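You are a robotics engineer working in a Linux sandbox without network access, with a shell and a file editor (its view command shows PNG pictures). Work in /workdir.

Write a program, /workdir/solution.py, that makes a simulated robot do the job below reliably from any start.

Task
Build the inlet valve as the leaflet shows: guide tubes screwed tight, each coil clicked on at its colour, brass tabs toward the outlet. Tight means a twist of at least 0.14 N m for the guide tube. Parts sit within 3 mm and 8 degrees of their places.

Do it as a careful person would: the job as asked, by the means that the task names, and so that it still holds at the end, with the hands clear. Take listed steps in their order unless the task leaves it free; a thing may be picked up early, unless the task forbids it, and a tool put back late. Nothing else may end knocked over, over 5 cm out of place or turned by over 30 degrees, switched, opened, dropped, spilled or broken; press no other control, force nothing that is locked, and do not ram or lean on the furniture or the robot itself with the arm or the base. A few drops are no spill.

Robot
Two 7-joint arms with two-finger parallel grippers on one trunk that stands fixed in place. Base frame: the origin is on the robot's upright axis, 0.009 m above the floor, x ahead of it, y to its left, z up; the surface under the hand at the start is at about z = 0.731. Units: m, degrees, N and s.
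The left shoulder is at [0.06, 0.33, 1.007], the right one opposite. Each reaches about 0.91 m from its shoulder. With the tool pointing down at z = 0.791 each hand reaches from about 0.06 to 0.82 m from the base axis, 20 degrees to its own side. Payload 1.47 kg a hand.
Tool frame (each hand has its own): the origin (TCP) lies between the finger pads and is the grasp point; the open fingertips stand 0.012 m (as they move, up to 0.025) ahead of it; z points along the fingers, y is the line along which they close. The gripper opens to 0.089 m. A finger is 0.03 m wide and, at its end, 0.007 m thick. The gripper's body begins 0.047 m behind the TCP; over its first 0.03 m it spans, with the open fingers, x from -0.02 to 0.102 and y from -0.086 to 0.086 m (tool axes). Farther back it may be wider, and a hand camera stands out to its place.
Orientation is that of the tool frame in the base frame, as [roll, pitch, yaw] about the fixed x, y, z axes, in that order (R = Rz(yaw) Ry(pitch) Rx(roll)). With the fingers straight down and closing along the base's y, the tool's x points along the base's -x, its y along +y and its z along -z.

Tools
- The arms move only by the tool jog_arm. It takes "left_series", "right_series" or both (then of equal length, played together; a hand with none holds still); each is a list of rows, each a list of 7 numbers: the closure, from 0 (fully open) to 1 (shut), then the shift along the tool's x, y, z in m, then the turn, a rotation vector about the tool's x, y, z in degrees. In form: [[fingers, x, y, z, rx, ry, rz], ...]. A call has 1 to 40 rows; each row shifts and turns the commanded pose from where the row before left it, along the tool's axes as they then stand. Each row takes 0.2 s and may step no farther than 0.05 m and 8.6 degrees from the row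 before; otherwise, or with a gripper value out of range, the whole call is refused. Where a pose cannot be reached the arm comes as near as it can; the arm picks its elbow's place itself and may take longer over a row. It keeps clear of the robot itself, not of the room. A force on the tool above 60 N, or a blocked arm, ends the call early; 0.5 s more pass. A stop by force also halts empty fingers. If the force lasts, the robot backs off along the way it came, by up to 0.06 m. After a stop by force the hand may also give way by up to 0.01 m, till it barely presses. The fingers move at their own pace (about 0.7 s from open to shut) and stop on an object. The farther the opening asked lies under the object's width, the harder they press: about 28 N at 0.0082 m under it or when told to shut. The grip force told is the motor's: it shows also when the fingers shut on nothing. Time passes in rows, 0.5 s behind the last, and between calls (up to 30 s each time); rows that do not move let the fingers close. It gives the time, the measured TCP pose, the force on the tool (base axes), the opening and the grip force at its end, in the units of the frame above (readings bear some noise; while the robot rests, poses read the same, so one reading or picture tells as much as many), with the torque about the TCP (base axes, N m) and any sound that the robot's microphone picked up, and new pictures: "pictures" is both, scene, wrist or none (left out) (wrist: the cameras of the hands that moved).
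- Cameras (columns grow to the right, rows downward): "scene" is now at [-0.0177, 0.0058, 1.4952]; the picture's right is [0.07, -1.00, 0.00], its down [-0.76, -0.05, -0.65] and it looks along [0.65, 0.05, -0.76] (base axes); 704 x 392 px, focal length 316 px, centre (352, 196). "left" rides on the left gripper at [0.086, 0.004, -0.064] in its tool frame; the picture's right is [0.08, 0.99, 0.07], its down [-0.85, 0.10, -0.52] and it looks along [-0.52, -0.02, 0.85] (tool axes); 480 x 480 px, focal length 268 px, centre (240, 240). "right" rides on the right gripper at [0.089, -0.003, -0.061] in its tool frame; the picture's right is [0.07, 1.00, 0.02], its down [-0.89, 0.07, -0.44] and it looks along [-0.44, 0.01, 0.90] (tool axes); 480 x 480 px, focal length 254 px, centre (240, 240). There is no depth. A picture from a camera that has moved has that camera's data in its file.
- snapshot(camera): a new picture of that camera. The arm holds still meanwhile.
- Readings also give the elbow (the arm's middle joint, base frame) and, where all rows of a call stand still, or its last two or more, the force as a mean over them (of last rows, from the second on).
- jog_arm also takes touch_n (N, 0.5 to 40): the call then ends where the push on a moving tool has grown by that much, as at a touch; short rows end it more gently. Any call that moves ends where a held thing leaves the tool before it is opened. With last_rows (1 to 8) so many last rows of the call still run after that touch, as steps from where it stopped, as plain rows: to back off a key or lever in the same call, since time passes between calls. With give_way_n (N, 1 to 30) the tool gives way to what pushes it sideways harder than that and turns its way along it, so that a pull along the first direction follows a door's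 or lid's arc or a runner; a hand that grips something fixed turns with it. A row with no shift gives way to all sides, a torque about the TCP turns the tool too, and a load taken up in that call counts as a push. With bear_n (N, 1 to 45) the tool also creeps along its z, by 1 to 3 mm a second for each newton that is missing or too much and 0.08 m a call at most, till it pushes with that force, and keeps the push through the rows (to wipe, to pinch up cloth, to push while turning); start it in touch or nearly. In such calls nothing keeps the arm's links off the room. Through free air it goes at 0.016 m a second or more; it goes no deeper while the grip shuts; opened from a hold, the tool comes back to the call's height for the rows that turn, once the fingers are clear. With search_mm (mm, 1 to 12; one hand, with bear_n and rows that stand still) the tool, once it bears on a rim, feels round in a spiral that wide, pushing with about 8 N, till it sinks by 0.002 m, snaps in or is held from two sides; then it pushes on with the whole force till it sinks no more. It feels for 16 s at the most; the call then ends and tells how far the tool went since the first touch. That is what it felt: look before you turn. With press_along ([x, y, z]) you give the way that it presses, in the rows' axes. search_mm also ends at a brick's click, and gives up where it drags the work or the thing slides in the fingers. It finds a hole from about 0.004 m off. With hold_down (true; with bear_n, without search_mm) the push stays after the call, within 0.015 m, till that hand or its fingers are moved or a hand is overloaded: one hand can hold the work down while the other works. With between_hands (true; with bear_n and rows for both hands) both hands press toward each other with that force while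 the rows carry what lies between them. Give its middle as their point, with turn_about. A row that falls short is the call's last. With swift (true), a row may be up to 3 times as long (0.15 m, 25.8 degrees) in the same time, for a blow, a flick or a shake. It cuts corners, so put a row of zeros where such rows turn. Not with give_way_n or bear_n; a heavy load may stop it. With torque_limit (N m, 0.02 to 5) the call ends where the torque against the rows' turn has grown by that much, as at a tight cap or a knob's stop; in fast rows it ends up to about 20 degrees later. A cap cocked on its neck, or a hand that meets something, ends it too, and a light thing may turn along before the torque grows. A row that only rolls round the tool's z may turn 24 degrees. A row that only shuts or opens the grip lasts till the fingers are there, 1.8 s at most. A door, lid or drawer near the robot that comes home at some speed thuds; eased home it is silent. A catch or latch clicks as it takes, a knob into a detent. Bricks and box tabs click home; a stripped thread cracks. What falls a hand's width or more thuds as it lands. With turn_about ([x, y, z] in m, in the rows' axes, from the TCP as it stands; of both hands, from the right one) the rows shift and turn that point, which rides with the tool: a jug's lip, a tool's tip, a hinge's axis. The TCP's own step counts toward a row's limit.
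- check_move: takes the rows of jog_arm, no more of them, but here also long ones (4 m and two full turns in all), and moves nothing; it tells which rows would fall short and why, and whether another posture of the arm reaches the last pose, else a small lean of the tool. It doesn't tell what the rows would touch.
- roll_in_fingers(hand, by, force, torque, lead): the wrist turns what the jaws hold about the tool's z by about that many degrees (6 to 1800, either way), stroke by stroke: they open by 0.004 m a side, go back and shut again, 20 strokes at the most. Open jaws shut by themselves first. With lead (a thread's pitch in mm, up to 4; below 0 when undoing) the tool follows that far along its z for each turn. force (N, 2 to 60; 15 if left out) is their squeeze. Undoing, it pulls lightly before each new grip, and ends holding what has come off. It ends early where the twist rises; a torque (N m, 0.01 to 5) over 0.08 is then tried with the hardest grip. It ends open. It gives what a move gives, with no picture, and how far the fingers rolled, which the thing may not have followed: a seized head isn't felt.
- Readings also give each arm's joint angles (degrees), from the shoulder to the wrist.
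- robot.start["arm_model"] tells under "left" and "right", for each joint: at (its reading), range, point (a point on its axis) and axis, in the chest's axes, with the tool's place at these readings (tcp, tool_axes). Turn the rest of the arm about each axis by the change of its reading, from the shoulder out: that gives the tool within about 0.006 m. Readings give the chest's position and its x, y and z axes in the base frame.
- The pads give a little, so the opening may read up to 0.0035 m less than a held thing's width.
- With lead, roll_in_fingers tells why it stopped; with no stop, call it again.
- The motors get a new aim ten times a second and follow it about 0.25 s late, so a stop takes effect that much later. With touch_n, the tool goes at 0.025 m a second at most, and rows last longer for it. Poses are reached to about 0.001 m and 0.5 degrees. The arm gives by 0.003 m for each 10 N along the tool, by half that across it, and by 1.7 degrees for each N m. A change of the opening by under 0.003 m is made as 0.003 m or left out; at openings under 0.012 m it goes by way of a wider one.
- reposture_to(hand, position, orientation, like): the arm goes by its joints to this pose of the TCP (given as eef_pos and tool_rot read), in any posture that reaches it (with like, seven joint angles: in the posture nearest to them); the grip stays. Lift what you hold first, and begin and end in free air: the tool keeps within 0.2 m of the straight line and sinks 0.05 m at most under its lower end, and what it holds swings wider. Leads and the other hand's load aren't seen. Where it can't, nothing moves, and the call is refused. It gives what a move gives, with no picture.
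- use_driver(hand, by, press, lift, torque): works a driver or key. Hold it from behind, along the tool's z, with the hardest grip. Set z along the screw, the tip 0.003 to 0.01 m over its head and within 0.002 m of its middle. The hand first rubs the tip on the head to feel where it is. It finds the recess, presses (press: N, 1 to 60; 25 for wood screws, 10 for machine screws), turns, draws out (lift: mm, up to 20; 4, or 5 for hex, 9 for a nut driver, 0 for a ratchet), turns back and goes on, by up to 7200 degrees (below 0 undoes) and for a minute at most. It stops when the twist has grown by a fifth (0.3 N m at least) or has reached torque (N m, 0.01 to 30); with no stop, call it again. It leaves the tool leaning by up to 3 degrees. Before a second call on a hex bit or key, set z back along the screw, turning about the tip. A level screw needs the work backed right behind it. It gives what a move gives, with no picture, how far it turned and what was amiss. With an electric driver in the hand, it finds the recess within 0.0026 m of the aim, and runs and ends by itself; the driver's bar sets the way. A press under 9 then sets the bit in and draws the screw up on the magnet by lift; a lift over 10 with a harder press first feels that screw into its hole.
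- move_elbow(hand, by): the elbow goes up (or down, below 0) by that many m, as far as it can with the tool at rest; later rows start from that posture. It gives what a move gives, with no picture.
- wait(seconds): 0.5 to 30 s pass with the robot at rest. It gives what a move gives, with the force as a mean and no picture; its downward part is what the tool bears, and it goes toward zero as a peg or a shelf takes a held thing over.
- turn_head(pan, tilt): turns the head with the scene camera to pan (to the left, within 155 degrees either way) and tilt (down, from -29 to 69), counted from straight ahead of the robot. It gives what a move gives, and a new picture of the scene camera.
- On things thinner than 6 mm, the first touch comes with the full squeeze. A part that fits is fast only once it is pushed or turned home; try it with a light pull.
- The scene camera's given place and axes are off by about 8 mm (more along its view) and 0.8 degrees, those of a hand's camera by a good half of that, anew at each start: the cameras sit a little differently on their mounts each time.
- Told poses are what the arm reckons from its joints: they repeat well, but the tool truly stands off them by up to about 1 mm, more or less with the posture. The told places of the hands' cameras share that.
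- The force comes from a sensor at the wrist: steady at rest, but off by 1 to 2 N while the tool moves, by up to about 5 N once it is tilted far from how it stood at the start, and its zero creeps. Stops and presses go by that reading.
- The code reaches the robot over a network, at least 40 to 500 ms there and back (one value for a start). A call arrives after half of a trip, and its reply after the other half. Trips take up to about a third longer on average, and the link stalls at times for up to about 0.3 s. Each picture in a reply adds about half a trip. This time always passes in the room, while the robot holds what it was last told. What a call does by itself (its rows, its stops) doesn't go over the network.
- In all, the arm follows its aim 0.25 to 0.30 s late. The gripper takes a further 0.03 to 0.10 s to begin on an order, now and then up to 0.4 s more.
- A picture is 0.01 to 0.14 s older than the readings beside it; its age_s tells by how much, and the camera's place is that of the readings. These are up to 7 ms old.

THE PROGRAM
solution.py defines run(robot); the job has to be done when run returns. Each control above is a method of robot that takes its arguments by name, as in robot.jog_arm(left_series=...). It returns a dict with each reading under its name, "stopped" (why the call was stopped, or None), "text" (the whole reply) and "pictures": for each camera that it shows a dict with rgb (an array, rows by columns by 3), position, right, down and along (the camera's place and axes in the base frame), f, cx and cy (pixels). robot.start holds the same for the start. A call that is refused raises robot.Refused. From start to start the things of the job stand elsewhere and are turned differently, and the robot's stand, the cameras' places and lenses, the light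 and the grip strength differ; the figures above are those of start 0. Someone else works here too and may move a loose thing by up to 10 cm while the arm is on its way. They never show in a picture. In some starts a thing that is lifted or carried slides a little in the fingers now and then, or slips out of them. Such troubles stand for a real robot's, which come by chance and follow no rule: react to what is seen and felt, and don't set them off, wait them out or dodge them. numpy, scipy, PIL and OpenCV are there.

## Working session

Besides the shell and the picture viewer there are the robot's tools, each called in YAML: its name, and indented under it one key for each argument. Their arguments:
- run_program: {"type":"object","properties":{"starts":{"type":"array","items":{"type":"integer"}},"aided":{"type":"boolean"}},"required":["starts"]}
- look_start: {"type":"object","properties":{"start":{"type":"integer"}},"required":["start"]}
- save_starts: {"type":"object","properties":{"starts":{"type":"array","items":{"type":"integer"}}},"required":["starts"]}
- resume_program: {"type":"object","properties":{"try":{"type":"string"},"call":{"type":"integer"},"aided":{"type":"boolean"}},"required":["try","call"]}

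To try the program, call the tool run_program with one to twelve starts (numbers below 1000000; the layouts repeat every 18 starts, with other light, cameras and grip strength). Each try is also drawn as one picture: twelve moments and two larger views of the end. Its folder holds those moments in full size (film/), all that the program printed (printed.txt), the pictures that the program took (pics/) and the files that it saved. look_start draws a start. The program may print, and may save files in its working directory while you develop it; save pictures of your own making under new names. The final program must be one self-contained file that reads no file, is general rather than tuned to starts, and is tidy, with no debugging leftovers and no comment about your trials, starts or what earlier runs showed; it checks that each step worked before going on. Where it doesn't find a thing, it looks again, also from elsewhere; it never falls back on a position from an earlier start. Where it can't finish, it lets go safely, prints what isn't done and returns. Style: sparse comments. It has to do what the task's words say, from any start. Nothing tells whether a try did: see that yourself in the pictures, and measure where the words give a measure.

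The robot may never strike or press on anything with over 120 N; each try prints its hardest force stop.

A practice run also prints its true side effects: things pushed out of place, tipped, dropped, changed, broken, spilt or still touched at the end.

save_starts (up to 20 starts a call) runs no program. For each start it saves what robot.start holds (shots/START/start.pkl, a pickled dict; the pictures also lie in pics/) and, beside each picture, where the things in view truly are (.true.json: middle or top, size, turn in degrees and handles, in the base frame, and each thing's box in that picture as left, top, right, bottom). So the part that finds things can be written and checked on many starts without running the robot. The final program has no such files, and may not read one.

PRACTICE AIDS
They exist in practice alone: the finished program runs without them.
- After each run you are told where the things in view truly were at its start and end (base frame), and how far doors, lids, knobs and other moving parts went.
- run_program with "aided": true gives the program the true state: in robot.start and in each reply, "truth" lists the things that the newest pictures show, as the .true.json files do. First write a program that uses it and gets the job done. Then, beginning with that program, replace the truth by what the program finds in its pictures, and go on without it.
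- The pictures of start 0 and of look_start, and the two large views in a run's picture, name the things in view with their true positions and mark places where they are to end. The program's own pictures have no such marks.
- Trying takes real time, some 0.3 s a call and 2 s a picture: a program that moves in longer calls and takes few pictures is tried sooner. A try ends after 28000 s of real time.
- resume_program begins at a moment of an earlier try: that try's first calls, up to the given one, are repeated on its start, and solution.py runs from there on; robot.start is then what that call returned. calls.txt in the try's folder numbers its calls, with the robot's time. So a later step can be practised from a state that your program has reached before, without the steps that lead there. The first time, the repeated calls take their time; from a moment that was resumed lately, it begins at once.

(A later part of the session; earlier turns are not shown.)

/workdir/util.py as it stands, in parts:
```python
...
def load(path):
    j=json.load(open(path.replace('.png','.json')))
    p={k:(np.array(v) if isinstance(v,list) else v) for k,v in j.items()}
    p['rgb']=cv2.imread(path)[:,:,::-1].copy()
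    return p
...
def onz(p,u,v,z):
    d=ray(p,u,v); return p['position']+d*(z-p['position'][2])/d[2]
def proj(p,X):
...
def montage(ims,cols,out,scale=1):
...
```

View /workdir/pics/a.png

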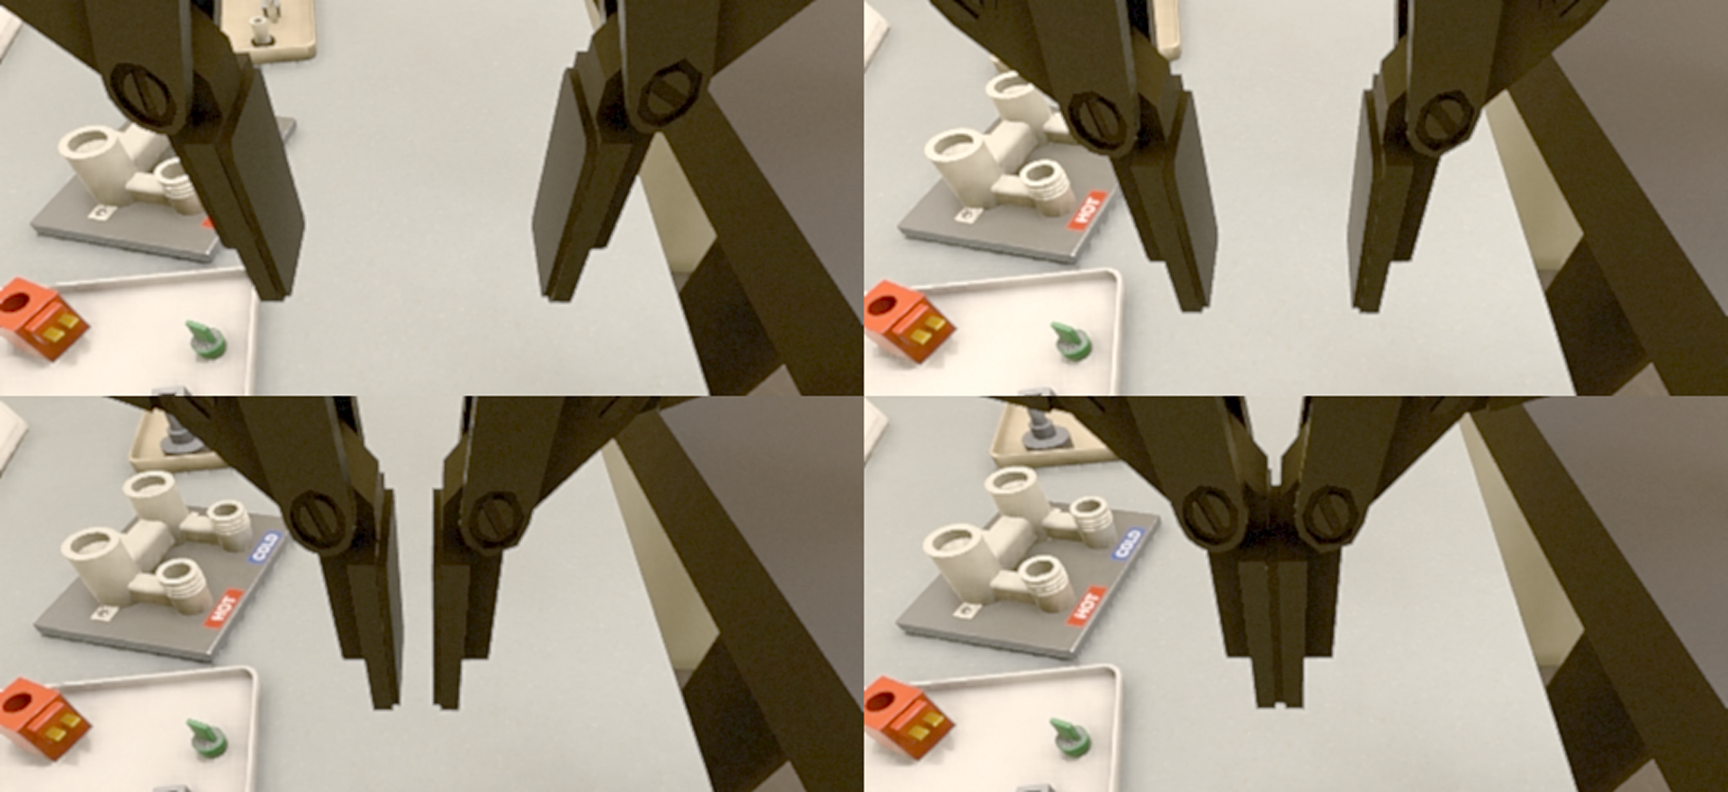

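View /workdir/pics/b.png

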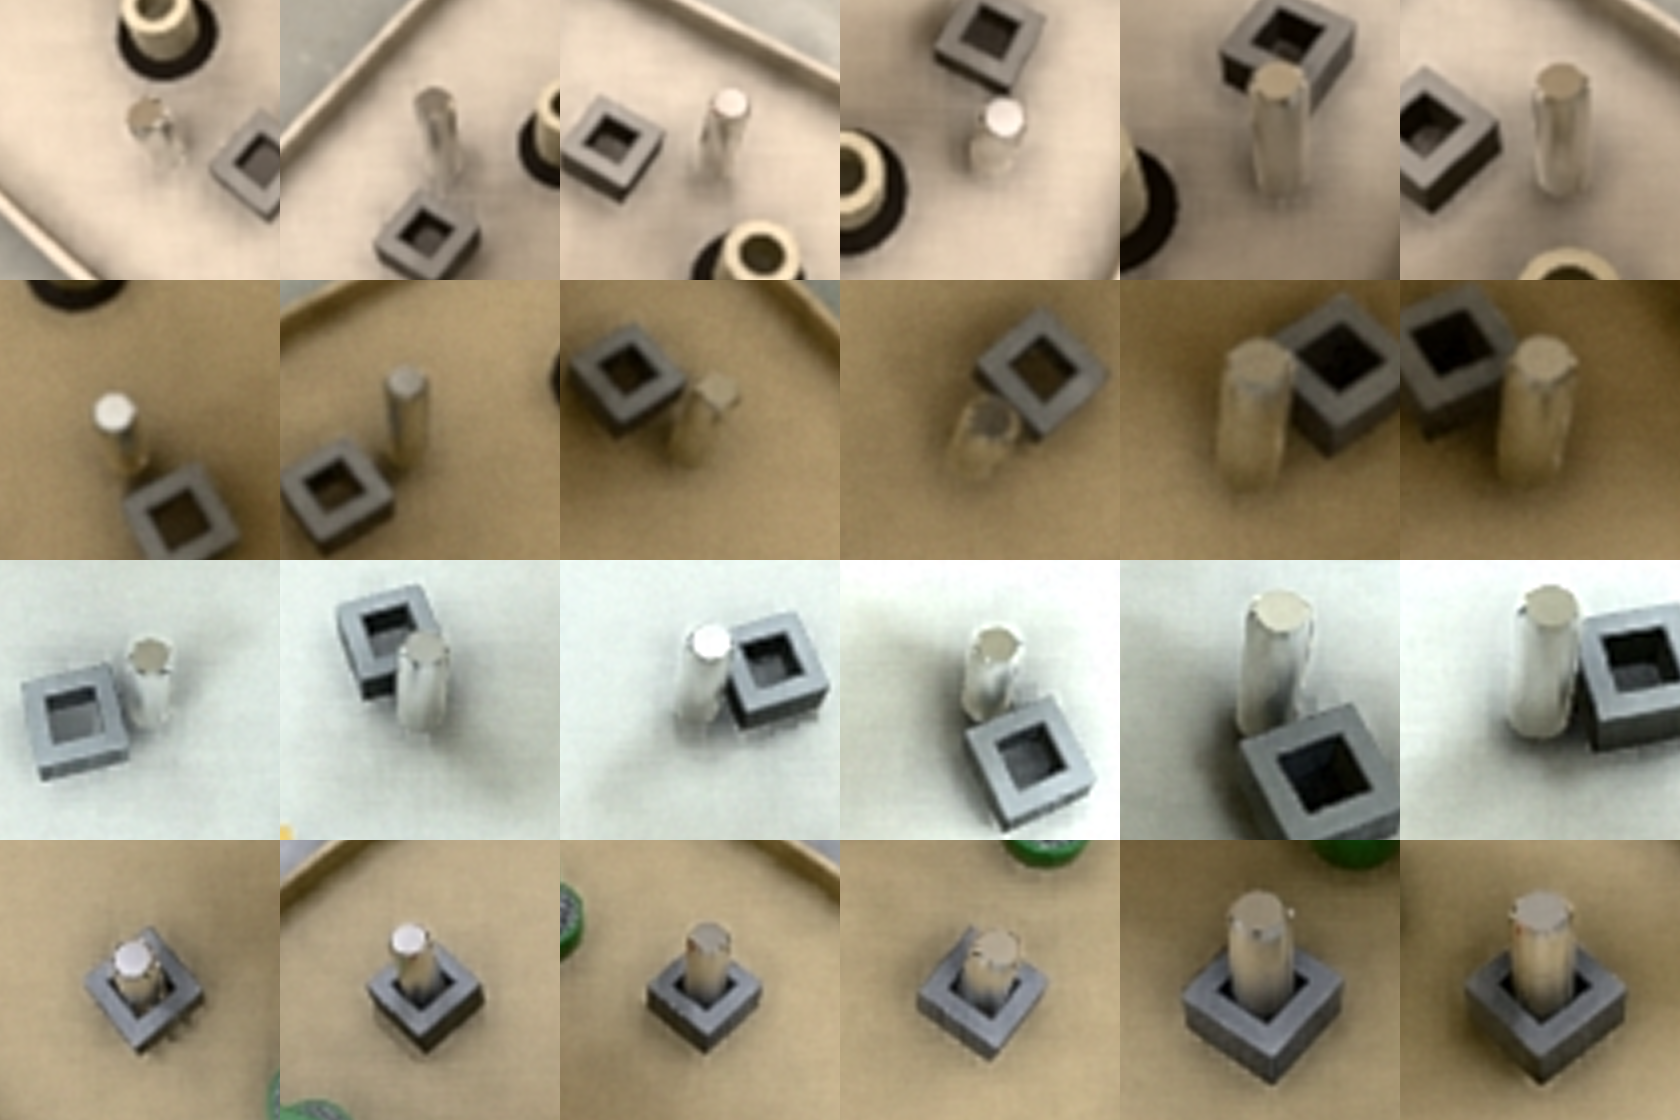

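```bash
mkdir -p /workdir/src; cd /workdir; cat > src/a_core.py <<'E'
"""Builds the inlet valve: filter screens, diaphragms, plungers, guide tubes, coils."""
from dataclasses import dataclass, field, replace
from itertools import product

import cv2
import numpy as np
from numpy.linalg import norm
from scipy import ndimage
from scipy.spatial.transform import Rotation

UP = np.array([0.0, 0.0, 1.0])
MM = 0.001


def turn(vector):
    return Rotation.from_rotvec(np.asarray(vector, float), degrees=True).as_matrix()


def turn_vector(matrix):
    return Rotation.from_matrix(matrix).as_rotvec(degrees=True)


def wrap(angle, period=360):
    return (angle + period / 2) % period - period / 2


def heading(vector):
    return float(np.degrees(np.arctan2(vector[1], vector[0])))


def level(point, z):
    return np.array([point[0], point[1], z])


# ---- Shapes, in mm: edges are rows of a point and a tangent, solids hide them ----

def circle(z, r, x=0.0, y=0.0):
    a = np.linspace(0, 2 * np.pi, int(np.clip(5 * r, 28, 72)), endpoint=False)
    c, s = np.cos(a), np.sin(a)
    return np.stack([x + r * c, y + r * s, z + 0 * a, -s, c, 0 * a], 1)


def line(a, b, gap=1.5):
    a, way = np.array(a, float), np.subtract(b, a)
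    count = max(int(norm(way) / gap), 2)
    along = np.arange(1, count)[:, None] / count
    return np.hstack([a + along * way, 0 * along + way / norm(way)])


def frame(x0, x1, y0, y1, z, gap=1.5):
    corners = [(x0, y0, z), (x1, y0, z), (x1, y1, z), (x0, y1, z)]
    return np.vstack([line(corners[i - 1], corners[i], gap) for i in range(4)])


def cage(x0, x1, y0, y1, z0, z1):
    posts = [line((x, y, z0), (x, y, z1)) for x in (x0, x1) for y in (y0, y1)]
    return np.vstack([frame(x0, x1, y0, y1, z0), frame(x0, x1, y0, y1, z1), *posts])


def slab(start, way, low, high):
    way = np.where(np.abs(way) < 1e-9, 1e-9, way)
    a, b = (low - start) / way, (high - start) / way
    return np.minimum(a, b), np.maximum(a, b)


def chord(start, way, r):
    a = (way ** 2).sum(1) + 1e-12
    b = (start * way).sum(1)
    half = np.sqrt(np.maximum(b * b - a * ((start ** 2).sum(1) - r * r), 0))
    return (-b - half) / a, (-b + half) / a


class Shape:
    """rounds: (x, y, z0, z1, radius, bore); blocks: (x0, x1, y0, y1, z0, z1); flanks: (z0, z1, radius)."""

    def __init__(self, edges, rounds=(), blocks=(), flanks=(), period=0):
        self.lines = np.vstack(edges)
        self.rounds, self.blocks, self.flanks = rounds, np.array(blocks, float), flanks
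        self.period = period
        self.height = self.lines[:, 2].max()
        self.radius = norm(self.lines[:, :2], axis=1).max()

    def edges(self, eye):
        edges = [self.lines]
        for z0, z1, r in self.flanks:
            if norm(eye[:2]) > 1.5 * r:
                spread = np.arccos(r / norm(eye[:2]))
                for a in np.arctan2(eye[1], eye[0]) + np.array([-spread, spread]):
                    x, y = r * np.cos(a), r * np.sin(a)
                    edges.append(line((x, y, z0), (x, y, z1)))
        return np.vstack(edges)

    def hides(self, points, eye, skin=0.25):
        way = eye - points
        hidden = np.zeros(len(points), bool)
        for x, y, z0, z1, r, bore in self.rounds:
            near, far = slab(points[:, 2], way[:, 2], z0 + skin, z1 - skin)
            enter, leave = chord(points[:, :2] - (x, y), way[:, :2], r - skin)
            near, far = np.maximum(np.maximum(near, enter), 0), np.minimum(np.minimum(far, leave), 1)
            enter, leave = chord(points[:, :2] - (x, y), way[:, :2], bore and bore + skin)
            hidden |= (near < far) & ((near < enter) | (far > leave))
        for block in self.blocks:
            near, far = slab(points, way, block[::2] + skin, block[1::2] - skin)
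            hidden |= np.maximum(near.max(1), 0) < np.minimum(far.min(1), 1)
        return hidden

    def distance(self, points):
        gaps = []
        for x, y, z0, z1, r, _ in self.rounds:
            gaps.append(np.stack([norm(points[:, :2] - (x, y), axis=1) - r,
                                  np.maximum(z0 - points[:, 2], points[:, 2] - z1)], 1))
        gaps += [np.maximum(block[::2] - points, points - block[1::2]) for block in self.blocks]
        return np.min([norm(np.maximum(g, 0), axis=1) + np.minimum(g.max(1), 0) for g in gaps], 0)


@dataclass(eq=False)
class Thing:
    kind: str
    shape: Shape
    pos: np.ndarray
    axes: np.ndarray = field(default_factory=lambda: np.eye(3))
    size: float = 1.0
    colour: str = ''

    @property
    def yaw(self):
        return heading(self.axes[:, 0])

    @property
    def name(self):
        return f'{self.colour} {self.kind}'.strip()

    def world(self, points):
        return self.pos + np.asarray(points, float) @ self.axes.T * (self.size * MM)

    def local(self, points):
        return (points - self.pos) @ self.axes / (self.size * MM)

    def hides(self, points, eye):
        return self.shape.hides(self.local(points), self.local(eye))

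    def distance(self, points):
        return self.shape.distance(self.local(np.atleast_2d(points))) * self.size * MM

    def moved(self, change, axes=np.eye(3)):
        """change: shift in mm and turn in degrees along the given axes, then growth in percent."""
        return replace(self, pos=self.pos + axes @ change[:3] * MM, axes=turn(axes @ change[3:6]) @ self.axes,
                       size=self.size * (1 + change[6] / 100))


# ---- Pictures ----

def sample(image, pixels, method=cv2.INTER_LINEAR):
    grid = (pixels - 0.5).astype(np.float32)
    return cv2.remap(image, grid[..., 0], grid[..., 1], method)


class View:
    def __init__(self, picture, error=np.zeros(6), cover=()):
        self.rgb = picture['rgb'].astype(np.float32)
        self.told = (np.array(picture['position']), np.array([picture[k] for k in ('right', 'down', 'along')]).T)
        self.focal, self.centre = picture['f'], np.array([picture['cx'], picture['cy']])
        self.cover = list(cover)
        self.correct(error)
        smooth = cv2.GaussianBlur(self.rgb, (0, 0), 0.6)
        self.dx, self.dy = (cv2.Sobel(smooth, -1, *order) / 8 for order in ((1, 0), (0, 1)))
        xx, yy, xy = (self.dx ** 2).sum(2), (self.dy ** 2).sum(2), (self.dx * self.dy).sum(2)
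        self.grain = max(float(np.sqrt(np.percentile(xx + yy, 40))), 0.5)
        self.grain_free = np.dstack([xx - yy, 2 * xy]) / (xx + yy + (3 * self.grain) ** 2)[..., None]

    def correct(self, error):
        """error: how the camera sits off its told place, in mm and degrees along its own axes."""
        eye, axes = self.told
        self.eye, self.axes = eye + axes @ error[:3] * MM, axes @ turn(error[3:6])

    def project(self, points):
        local = (points - self.eye) @ self.axes
        return self.centre + self.focal * local[..., :2] / np.maximum(local[..., 2:], 1e-3)

    def ray(self, pixels):
        flat = (np.asarray(pixels, float) - self.centre) / self.focal
        return flat @ self.axes[:, :2].T + self.axes[:, 2]

    def on_level(self, pixels, z):
        ray = self.ray(pixels)
        return self.eye + ray * (z - self.eye[2]) / np.minimum(ray[..., 2:], -1e-3)

    def shows(self, points, others=()):
        seen = (np.abs(self.project(points) - self.centre) < self.centre - 4).all(1)
        for other in [*self.cover, *others]:
            seen &= ~other.hides(points, self.eye)
        return seen

    def outline(self, thing, others=()):
        """The thing's visible edge points in its own frame, with their normals in the picture."""
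        eye = thing.local(self.eye)
        edges = thing.shape.edges(eye)
        edges = edges[~thing.shape.hides(edges[:, :3], eye)]
        edges = edges[self.shows(thing.world(edges[:, :3]), others)]
        points = edges[:, :3]
        way = self.project(thing.world(points + 0.1 * edges[:, 3:])) - self.project(thing.world(points))
        return points, way[:, ::-1] * (1, -1) / (norm(way, axis=1, keepdims=True) + 1e-12)

    def edges_near(self, pixels, normals, reach):
        """For each pixel the likeliest edge along its normal, and how far to trust it."""
        steps = np.arange(-reach - 1, reach + 1.01, 0.5)
        path = pixels[:, None] + normals[:, None] * steps[:, None]
        dx, dy = sample(self.dx, path, cv2.INTER_CUBIC), sample(self.dy, path, cv2.INTER_CUBIC)
        nx, ny = normals[:, :1, None], normals[:, 1:, None]
        across, along = norm(dx * nx + dy * ny, axis=2), norm(dx * ny - dy * nx, axis=2)
        before, middle, after = across[:, :-2], across[:, 1:-1], across[:, 2:]
        trust = middle ** 2 / (middle ** 2 + 9 * along[:, 1:-1] ** 2 + (4 * self.grain) ** 2)
        trust *= (middle >= before) & (middle > after)
        best = np.arange(len(path)), (trust * middle ** 0.3 * np.exp(-(steps[1:-1] / reach) ** 2)).argmax(1)
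        bend = np.minimum(before[best] + after[best] - 2 * middle[best], -1e-6)
        offset = steps[1:-1][best[1]] + np.clip(0.25 * (before[best] - after[best]) / bend, -0.5, 0.5)
        return pixels + normals * offset[:, None], trust[best]

    def agreement(self, pixels, normals):
        """Near 1 where an edge with that normal runs through the pixel, about 0 on clutter."""
        doubled = np.stack([normals[:, 0] ** 2 - normals[:, 1] ** 2, 2 * normals[:, 0] * normals[:, 1]], 1)
        return (sample(self.grain_free, pixels) * doubled).sum(-1)
E
cat > dev.py <<'E'
import sys,pickle,glob,os,json
for f in sorted(glob.glob('/workdir/src/*.py')): exec(compile(open(f).read(),f,'exec'))
from util import montage
def overlay(v,things,others=(),zoom=3,centre=None,r=None,gam=0.8,found=False):
    im=(255*(v.rgb/255.)**gam).astype(np.uint8)
    if centre is None: o=np.zeros(2); size=(im.shape[1]*zoom,im.shape[0]*zoom)
    else: o=v.project(np.array(centre))-r; size=(2*r*zoom,2*r*zoom)
    M=np.array([[zoom,0,zoom*(0.5-o[0])-0.5],[0,zoom,zoom*(0.5-o[1])-0.5]])
    im=cv2.warpAffine(im,M,(int(size[0]),int(size[1])),flags=cv2.INTER_CUBIC)
    for t in things:
        P,n=v.outline(t,[x for x in others if x is not t])
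        for u in (v.project(t.world(P))-o)*zoom:
            cv2.circle(im,(int(u[0]*16-8),int(u[1]*16-8)),12,(255,0,255),-1,cv2.LINE_AA,4)
    return im[::-1,::-1].copy()
def gn(x,state,prior,reaches,sig=0.4,verbose=False):
    """state(x) -> list of (view, thing, others) with the views' cameras set; shapes may depend on x."""
    x=np.array(x,float); x0=x.copy()
    for reach in reaches:
        obs=[]
        for v,t,oth in state(x):
            eye=t.local(v.eye); E=t.shape.edges(eye)
            keep=~t.shape.hides(E[:,:3],eye)&v.shows(t.world(E[:,:3]),oth)
            if keep.sum()<3: obs.append(None); continue
            P,n=v.outline(t,oth); u,w=v.edges_near(v.project(t.world(P)),n,reach)
            obs.append((E[keep],u,n,w,eye))
        def res(x):
            out=[]
            for (v,t,oth),o in zip(state(x),obs):
                if o is None: continue
                E0,u,n,w,eye=o; E=t.shape.edges(eye)
                from scipy.spatial import cKDTree
                i=cKDTree(E*[1,1,1,3,3,3]).query(E0*[1,1,1,3,3,3])[1]
                P=E[i,:3]+E[i,3:]*((E0[:,:3]-E[i,:3])*E[i,3:]).sum(1,keepdims=True)
                out.append(((v.project(t.world(P))-u)*n).sum(1))
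            return np.concatenate(out)
        w0=np.concatenate([o[3] for o in obs if o is not None])
        r0=res(x); J=np.stack([(res(x+0.02*e)-r0)/0.02 for e in np.eye(len(x))],1)
        d=np.zeros(len(x))
        for it in range(8):
            r=r0+J@d; w=w0/(1+(r/max(reach/3,0.4))**2)**2/sig**2
            H=J.T@(J*w[:,None])+np.diag(1/np.array(prior,float)**2)
            d=np.linalg.solve(H,-J.T@(w*r0)-(x-x0)/np.array(prior,float)**2)
        x=x+d
        if verbose: print(reach,np.median(np.abs(r)).round(3),len(r))
    state(x)
    return x,np.sqrt(np.diag(np.linalg.inv(H))),np.median(np.abs(r[w0>0.3]))
np.set_printoptions(precision=2,suppress=True,linewidth=200)
E
cat > fitvalve.py <<'E'
from dev import *
names='bx by bh bro bri iy ih iro iri lx lw ly0 ly1 lz'.split()
D0=np.array([40,22,47,19.5,13.7,-40,38,13.5,10.2,40,22.5,-69,-55,6.])
def shape(d):
    bx,by,bh,bro,bri,iy,ih,iro,iri,lx,lw,ly0,ly1,lz=d
    e=[];r=[];b=[]
    for s in(-1,1):
        e+=[circle(bh,bro,s*bx,by),circle(bh,bri,s*bx,by),circle(ih,iro,s*bx,iy),circle(ih,iri,s*bx,iy),frame(s*lx-lw,s*lx+lw,ly0,ly1,lz,2)]
        r+=[(s*bx,by,6,bh,bro,0),(s*bx,iy,6,ih,iro+.2,0)]
        b+=[(s*bx-9,s*bx+9,iy,by,6,22)]
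    b+=[(-40,40,11,33,6,28),(-9,9,30,70,9,27)]
    return Shape(e,r,b)
class DV(View):
    k1=0; df=0
    def project(s,points):
        l=(points-s.eye)@s.axes; q=l[...,:2]/np.maximum(l[...,2:],1e-3)
        return s.centre+s.focal*(1+s.df/100)*q*(1+s.k1/100*np.minimum((q**2).sum(-1,keepdims=True),3))
def cover(rep,h):
    w=rep[h+'_grip_width']*500
    R=Rotation.from_euler('xyz',rep[h+'_tool_rot'],degrees=True).as_matrix()
    return Thing('f',Shape([circle(0,1)],blocks=[(-19,19,w-4,w+18,-50,28),(-19,19,-w-18,-w+4,-50,28)]),np.array(rep[h+'_eef_pos']),R)
if __name__=='__main__':
  ims=[]
  for run in ('005_start5','005_start4'):
    L=pickle.load(open(f'runs/{run}/log.pkl','rb'))
    V=[t for t in L['truth'] if t['name']=='inlet valve body'][0]
    for h in ('left','right'):
        vs=[DV(e['reply']['pictures'][h],cover=[cover(e['reply'],h)]) for e in L['log'] if e['hand']==h and e['tag']=='valve']
        t0=Thing('v',shape(D0),level(V['centre'],V['foot_top_z'][0]),turn(UP*V['yaw']),V['size'][0]/0.17)
        def state(x):
            t=t0.moved(x[:7]); t.shape=shape(D0+x[15:29])
            for i,v in enumerate(vs): v.correct(x[7:13]+(x[29+6*i:35+6*i] if len(x)>29 else 0)); v.k1=x[13]; v.df=x[14]
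            return [(v,t,()) for v in vs]
        x,_,m=gn(np.zeros(29),state,[1,1,1,.001,.001,1,.1]+[8,8,8,1,1,1]+[.001]*2+[.001]*14,[16,16,12,8,8,5])
        x,_,m1=gn(x,state,[3,3,3,.001,.001,1,.001]+[8,8,8,1,1,1]+[5,.001]+[1,.001,.001]+[1]*11,[5,4,3,2,1.5])
        print(run,h,'rigid',m1.round(3),x[:7],x[7:13],x[13:15]); print(D0+x[15:29])
        x,sd,m=gn(np.r_[x,np.zeros(36)],state,[3,3,3,.001,.001,1,.001]+[8,8,8,1,1,1]+[5,2]+[1,.001,.001]+[1]*11+[.4,.4,.4,.1,.1,.1]*6,[2,1.5,1.5])
        print(run,h,'loose',m.round(3),x[:7],x[7:13],x[13:15]); print(D0+x[15:29]); print(x[29:].reshape(-1,6).std(0))
        if h=='left' and not ims: ims=[overlay(v,[t],zoom=1.3) for v,t,_ in state(x)]
  print(names)
  montage(ims,3,'pics/a.png')
E
time python3 fitvalve.py
```

```text
005_start5 left rigid 0.2 [-0.19  0.09 -0.46  0.    0.   -0.32 -0.47] [ 1.99 -1.41 -0.11  0.08  0.4   0.02] [-1.08  0.  ]
[ 39.61  22.    47.    18.9   13.42 -39.07  35.23  12.1   12.07  39.7   22.15 -68.17 -54.46   9.69]
005_start5 left loose 0.138 [-0.17  0.25 -0.6   0.    0.   -0.19 -0.47] [ 1.69 -1.71  0.39 -0.01  0.5  -0.1 ] [-0.49 -0.17]
[ 39.54  22.    47.    18.86  13.4  -39.08  35.07  12.11  12.12  39.57  22.05 -68.   -54.34   9.95]
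[0.1  0.11 0.17 0.07 0.04 0.02]
005_start5 right rigid 0.232 [-0.41 -0.14  1.14 -0.    0.    0.43 -1.26] [-1.84  0.83  9.72 -0.08 -0.2  -0.12] [ 0.45 -0.  ]
[ 39.37  22.    47.    18.78  13.31 -38.69  35.14  11.9   11.86  39.3   21.84 -67.5  -53.96  10.15]
005_start5 right loose 0.14 [-0.28  0.1   0.9  -0.    0.   -0.13 -1.26] [-1.49  1.03 10.01  0.02 -0.34  0.38] [-0.02  0.01]
[ 39.36  22.    47.    18.78  13.31 -38.71  35.1   12.03  11.76  39.36  21.9  -67.6  -54.01  10.13]
[0.13 0.05 0.11 0.06 0.05 0.03]
005_start4 left rigid 0.154 [ 0.25 -0.71 -0.14  0.    0.   -0.93 -1.14] [ 1.55 -4.59 -2.   -0.07 -0.25  0.56] [ 0.23 -0.  ]
[ 39.35  22.    47.    18.73  13.38 -38.5   35.04  11.79  11.87  39.32  21.97 -67.51 -53.77  10.08]
005_start4 left loose 0.125 [ 0.1  -0.59 -0.07  0.    0.   -0.82 -1.14] [ 1.54 -4.54 -1.   -0.08 -0.24  0.44] [-0.12 -0.02]
[ 39.11  22.    47.    18.62  13.3  -38.14  34.99  11.67  11.99  39.1   21.86 -67.02 -53.36  10.26]
[0.1  0.13 0.13 0.04 0.02 0.01]
005_start4 right rigid 0.129 [ 0.04 -0.14 -0.92 -0.    0.   -0.27 -0.93] [-0.35 -2.09  3.9   0.    0.07  0.06] [ 0.34 -0.  ]
[ 39.31  22.    47.    18.69  13.35 -36.39  34.97  13.65   9.99  39.35  21.99 -67.48 -53.74   9.86]
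005_start4 right loose 0.082 [ 0.06 -0.16 -0.64 -0.    0.   -0.67 -0.93] [ 0.03 -2.32  3.74 -0.14 -0.06  0.43] [0.24 0.06]
[ 39.26  22.    47.    18.68  13.34 -36.38  35.03  13.63   9.99  39.24  21.92 -67.4  -53.7   10.16]
[0.06 0.07 0.12 0.02 0.01 0.01]
['bx', 'by', 'bh', 'bro', 'bri', 'iy', 'ih', 'iro', 'iri', 'lx', 'lw', 'ly0', 'ly1', 'lz']
real	0m18.286s
user	0m23.764s
sys	0m0.368s
```

View /workdir/pics/a.png

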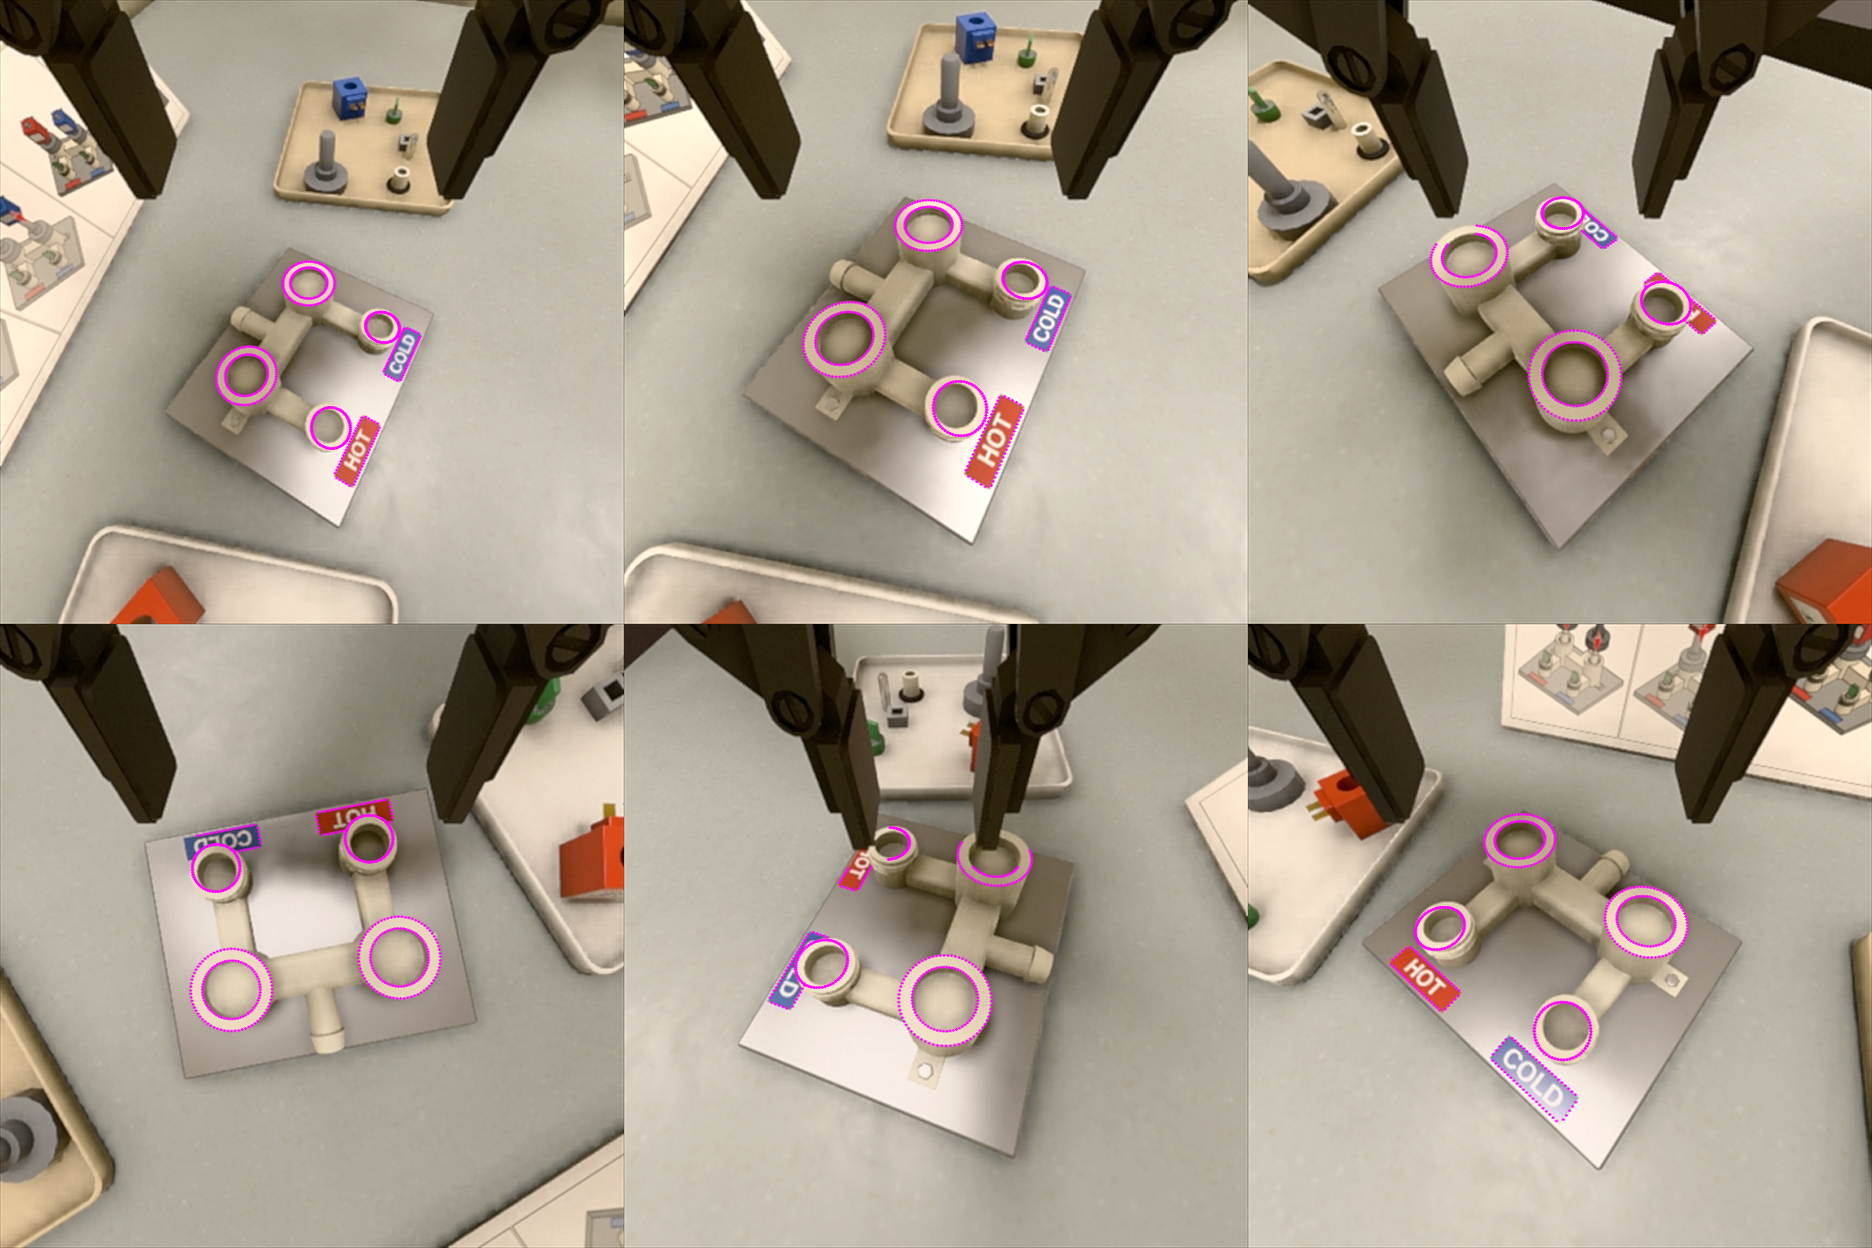

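```bash
cd /workdir; cat > fitvalve2.py <<'E'
from dev import *
from fitvalve import shape,cover,names
D0=np.array([39,22,47,18.55,13.2,-36,35,13.5,9.9,39,21.8,-66.7,-53.1,10.1])
cal={}
for run,size in (('005_start5',1.0235),('005_start4',1.029)):
    L=pickle.load(open(f'runs/{run}/log.pkl','rb'))
    V=[t for t in L['truth'] if t['name']=='inlet valve body'][0]
    for h in ('left','right'):
        vs=[View(e['reply']['pictures'][h],cover=[cover(e['reply'],h)]) for e in L['log'] if e['hand']==h and e['tag']=='valve']
        t0=Thing('v',shape(D0),level(V['centre'],V['foot_top_z'][0]),turn(UP*V['yaw']),size)
        def state(x):
            t=t0.moved(x[:7]); t.shape=shape(D0+x[15:29])
            for i,v in enumerate(vs): v.correct(x[7:13]+(x[29+6*i:35+6*i] if len(x)>29 else 0))
            return [(v,t,()) for v in vs]
        x,_,m=gn(np.zeros(29),state,[1,1,1,.001,.001,1,.001]+[8,8,8,1,1,1]+[.001]*2+[.001]*14,[16,16,12,8,8,5,3])
        x,sd,m=gn(np.r_[x,np.zeros(36)],state,[3,3,3,.1,.1,1,.001]+[8,8,8,1,1,1]+[5,2]+[1,.001,.001]+[1]*11+[.3,.3,.3,.06,.06,.06]*6,[3,2,1.5,1.5])
        print(run,h,'loose',m.round(3),x[:7],x[7:13],sd[7:13]); print(D0+x[15:29]); print(x[29:].reshape(-1,6).std(0))
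        cal[run,h]=(x[7:13],size)
        # finger corners
pickle.dump(cal,open('cal.pkl','wb'))
print(names)
L=pickle.load(open(f'runs/005_start5/log.pkl','rb'))
es=[e for e in L['log'] if e['tag']=='finger' and e['hand']=='left']
for e,pts in ((es[0],[(290,296),(304,222),(258,68),(265,300),(234,249),(223,246),(541,296),(532,222),(568,68),(571,301),(592,249),(606,247)]),):
    r=e['reply']; v=View(r['pictures']['left'],cal['005_start5','left'][0]); c=cover(r,'left'); w=r['left_grip_width']*500
    eye=c.local(v.eye); print(eye,w)
    for u in pts:
        d=v.ray(480-np.array(u)/1.8)@c.axes
        print(u,eye+d*(np.sign(d[1])*w-eye[1])/d[1], eye+d*(15-eye[0])/d[0])
E
time python3 fitvalve2.py
```

```text
005_start5 left loose 0.094 [-0.47  0.09 -0.98 -0.11  0.06 -0.    0.  ] [ 1.43 -1.75  1.32 -0.03  0.59 -0.28] [0.31 0.37 1.08 0.04 0.09 0.2 ]
[ 39.09  22.    47.    18.64  13.25 -36.13  35.15  13.63   9.88  39.08  21.77 -66.92 -53.44  10.36]
[0.11 0.13 0.11 0.02 0.01 0.01]
005_start5 right loose 0.106 [-0.62 -0.05  0.35 -0.09  0.1  -0.03 -0.  ] [-1.61  1.04  9.45  0.01 -0.29  0.28] [0.24 0.38 0.91 0.03 0.09 0.18]
[ 39.01  22.    47.    18.61  13.19 -36.01  35.1   13.59   9.86  39.02  21.71 -66.75 -53.29  10.32]
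[0.1  0.09 0.15 0.02 0.02 0.01]
005_start4 left loose 0.088 [-0.03 -0.7  -0.62 -0.07  0.02 -0.65 -0.  ] [ 1.21 -4.57 -1.88 -0.09 -0.14  0.29] [0.35 0.45 1.15 0.04 0.11 0.21]
[ 38.87  22.    47.    18.51  13.22 -35.8   35.13  13.53   9.88  38.87  21.73 -66.5  -52.93  10.44]
[0.08 0.07 0.12 0.01 0.01 0.01]
005_start4 right loose 0.081 [-0.14 -0.09 -1.05  0.01  0.02 -0.69 -0.  ] [ 0.04 -2.32  3.76 -0.14 -0.06  0.45] [0.31 0.42 1.06 0.04 0.09 0.18]
[ 38.94  22.    47.    18.53  13.23 -35.91  35.11  13.53   9.91  38.94  21.76 -66.7  -53.09  10.41]
[0.05 0.06 0.12 0.01 0.01 0.01]
['bx', 'by', 'bh', 'bro', 'bri', 'iy', 'ih', 'iro', 'iri', 'lx', 'lw', 'ly0', 'ly1', 'lz']
[ 94.08  -4.78 -63.41] 31.099999999999998
(290, 296) [12.95 31.1  19.03] [15.   30.2  16.95]
(304, 222) [-13.7   31.1   18.41] [15.   21.55 -3.38]
(258, 68) [-13.2   31.1  -17.48] [ 15.    21.67 -29.55]
(265, 300) [25.68 31.1   7.25] [15.   36.7  18.28]
(234, 249) [28.21 31.1  -7.94] [15.   38.3   3.18]
(223, 246) [ 31.19  31.1  -11.07] [15.   40.34  2.41]
(541, 296) [ 13.02 -31.1   18.99] [ 15.   -30.46  16.98]
(532, 222) [-12.28 -31.1   17.41] [ 15.   -24.35  -3.32]
(568, 68) [-10.68 -31.1  -18.39] [ 15.   -24.65 -29.43]
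(571, 301) [ 31.68 -31.1    1.34] [ 15.   -38.14  18.65]
(592, 249) [ 32.26 -31.1  -11.28] [ 15.   -38.45   3.27]
(606, 247) [ 37.03 -31.1  -15.68] [ 15.   -41.26   2.76]
real	0m12.579s
user	0m17.011s
sys	0m0.241s
```

```bash
cd /workdir; cat > fitfinger.py <<'E'
from dev import *
from fitvalve import shape,cover
VS=shape([38.97,22,47,18.56,13.22,-35.96,35.1,13.57,9.88,38.97,21.75,-66.7,-53.2,10.4])
names='px pz0 pz1 fx fy0 fy1 tip rx ry rz gap'.split()
F0=np.array([13.5,-38,-1,15,1.5,6.5,0,13,11,-16,0])
def fshape(w,d):
    px,pz0,pz1,fx,fy0,fy1,tip,rx,ry,rz,gap=d
    z=12+np.sqrt(55**2-(w-9)**2)-42.04+tip; e=[];b=[]
    for s in (-1,1):
        y=s*(w+gap)
        e+=[line((-px,y,z+pz1),(px,y,z+pz1)),line((-px,y,z+pz1),(-px,y,z-30)),
            line((fx,s*(w+fy0+.5),z),(fx,s*(w+fy1-.3),z),0.7),line((fx,s*(w+fy1),z),(fx,s*(w+fy1),z-13),1)]
        b+=[(-15,15,*sorted((s*(w+1.5),s*(w+5))),z-40,z-2)]
    return Shape(e,blocks=b)
def tool(r,h): return np.array(r[h+'_eef_pos']),Rotation.from_euler('xyz',r[h+'_tool_rot'],degrees=True).as_matrix()
if __name__=='__main__':
  cal=pickle.load(open('cal.pkl','rb')); ims=[]; cal2={}
  for (run,h),(c0,size) in cal.items():
    L=pickle.load(open(f'runs/{run}/log.pkl','rb'))
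    V=[t for t in L['truth'] if t['name']=='inlet valve body'][0]
    vs=[View(e['reply']['pictures'][h],cover=[cover(e['reply'],h)]) for e in L['log'] if e['hand']==h and e['tag']=='valve']
    es=[e['reply'] for e in L['log'] if e['hand']==h and e['tag'] in('valve','finger') and e['reply'][h+'_grip_width']>0.02]
    fv=[View(r['pictures'][h]) for r in es]
    t0=Thing('v',VS,level(V['centre'],V['foot_top_z'][0]-0.0005),turn(UP*V['yaw']),size)
    def state(x):
        t=t0.moved(x[:7])
        for i,v in enumerate(vs): v.correct(c0+x[7:13]+x[24+6*i:30+6*i])
        for v in fv: v.correct(c0+x[7:13])
        return [(v,t,()) for v in vs]+[(v,Thing('f',fshape(r[h+'_grip_width']*500,F0+x[13:24]),*tool(r,h)),()) for v,r in zip(fv,es)]
    x,sd,m=gn(np.zeros(60),state,[3,3,3,.1,.1,1,2]+[8,8,8,1,1,1]+[1,1,1,1,.001,1,.001,1,1,1,.5]+[.2,.2,.2,.03,.03,.03]*6,[4,4,3,2,1.5,1.5])
    print(run,h,m.round(3),x[:7],x[7:13],sd[6:13]); print(F0+x[13:24], sd[13:24])
    cal2[run,h]=(c0+x[7:13],t0.moved(x[:7]).size,t0.moved(x[:7]).pos)
    st=state(x)
    ims+=[overlay(v,[t],zoom=3,centre=t.pos+t.axes[:,2]*0.005,r=150,gam=0.6)[250:650] for v,t,_ in (st[6],st[-1])]
  pickle.dump(cal2,open('cal2.pkl','wb'))
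  print(names); montage(ims,2,'pics/a.png')
E
time python3 fitfinger.py
```

```text
005_start5 left 0.114 [-0.47  0.04 -1.54 -0.12  0.07  0.08 -0.1 ] [-0.03 -0.35  1.71  0.03  0.05 -0.07] [0.24 0.09 0.18 0.15 0.02 0.03 0.03]
[ 14.44 -38.     0.55  15.18   1.5    6.88  -0.    13.    11.   -16.    -0.01] [0.22 1.   0.14 0.21 0.   0.06 0.   1.   1.   1.   0.03]
005_start5 right 0.132 [-0.54 -0.03 -0.22 -0.12  0.08  0.09 -0.84] [-0.2  -0.66  2.73 -0.01  0.06 -0.1 ] [0.25 0.07 0.16 0.12 0.02 0.03 0.02]
[ 15.08 -38.     1.    15.06   1.5    6.82  -0.    13.    11.   -16.     0.12] [0.19 1.   0.11 0.18 0.   0.05 0.   1.   1.   1.   0.02]
005_start4 left 0.112 [ 0.13 -0.79 -0.63 -0.1   0.01 -0.46 -0.71] [-0.16 -0.42  1.55 -0.03  0.09 -0.18] [0.25 0.08 0.19 0.15 0.02 0.03 0.02]
[ 14.36 -38.     0.58  15.32   1.5    6.97  -0.    13.    11.   -16.    -0.13] [0.22 1.   0.12 0.22 0.   0.06 0.   1.   1.   1.   0.03]
005_start4 right 0.098 [-0.05 -0.06 -1.28 -0.01  0.01 -0.31 -0.6 ] [-0.68 -0.45  1.74  0.02  0.15 -0.33] [0.25 0.08 0.18 0.14 0.02 0.03 0.02]
[ 14.59 -38.     1.11  15.69   1.5    6.73  -0.    13.    11.   -16.     0.02] [0.22 1.   0.12 0.21 0.   0.06 0.   1.   1.   1.   0.03]
['px', 'pz0', 'pz1', 'fx', 'fy0', 'fy1', 'tip', 'rx', 'ry', 'rz', 'gap']
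real	0m15.211s
user	0m17.245s
sys	0m0.673s
```

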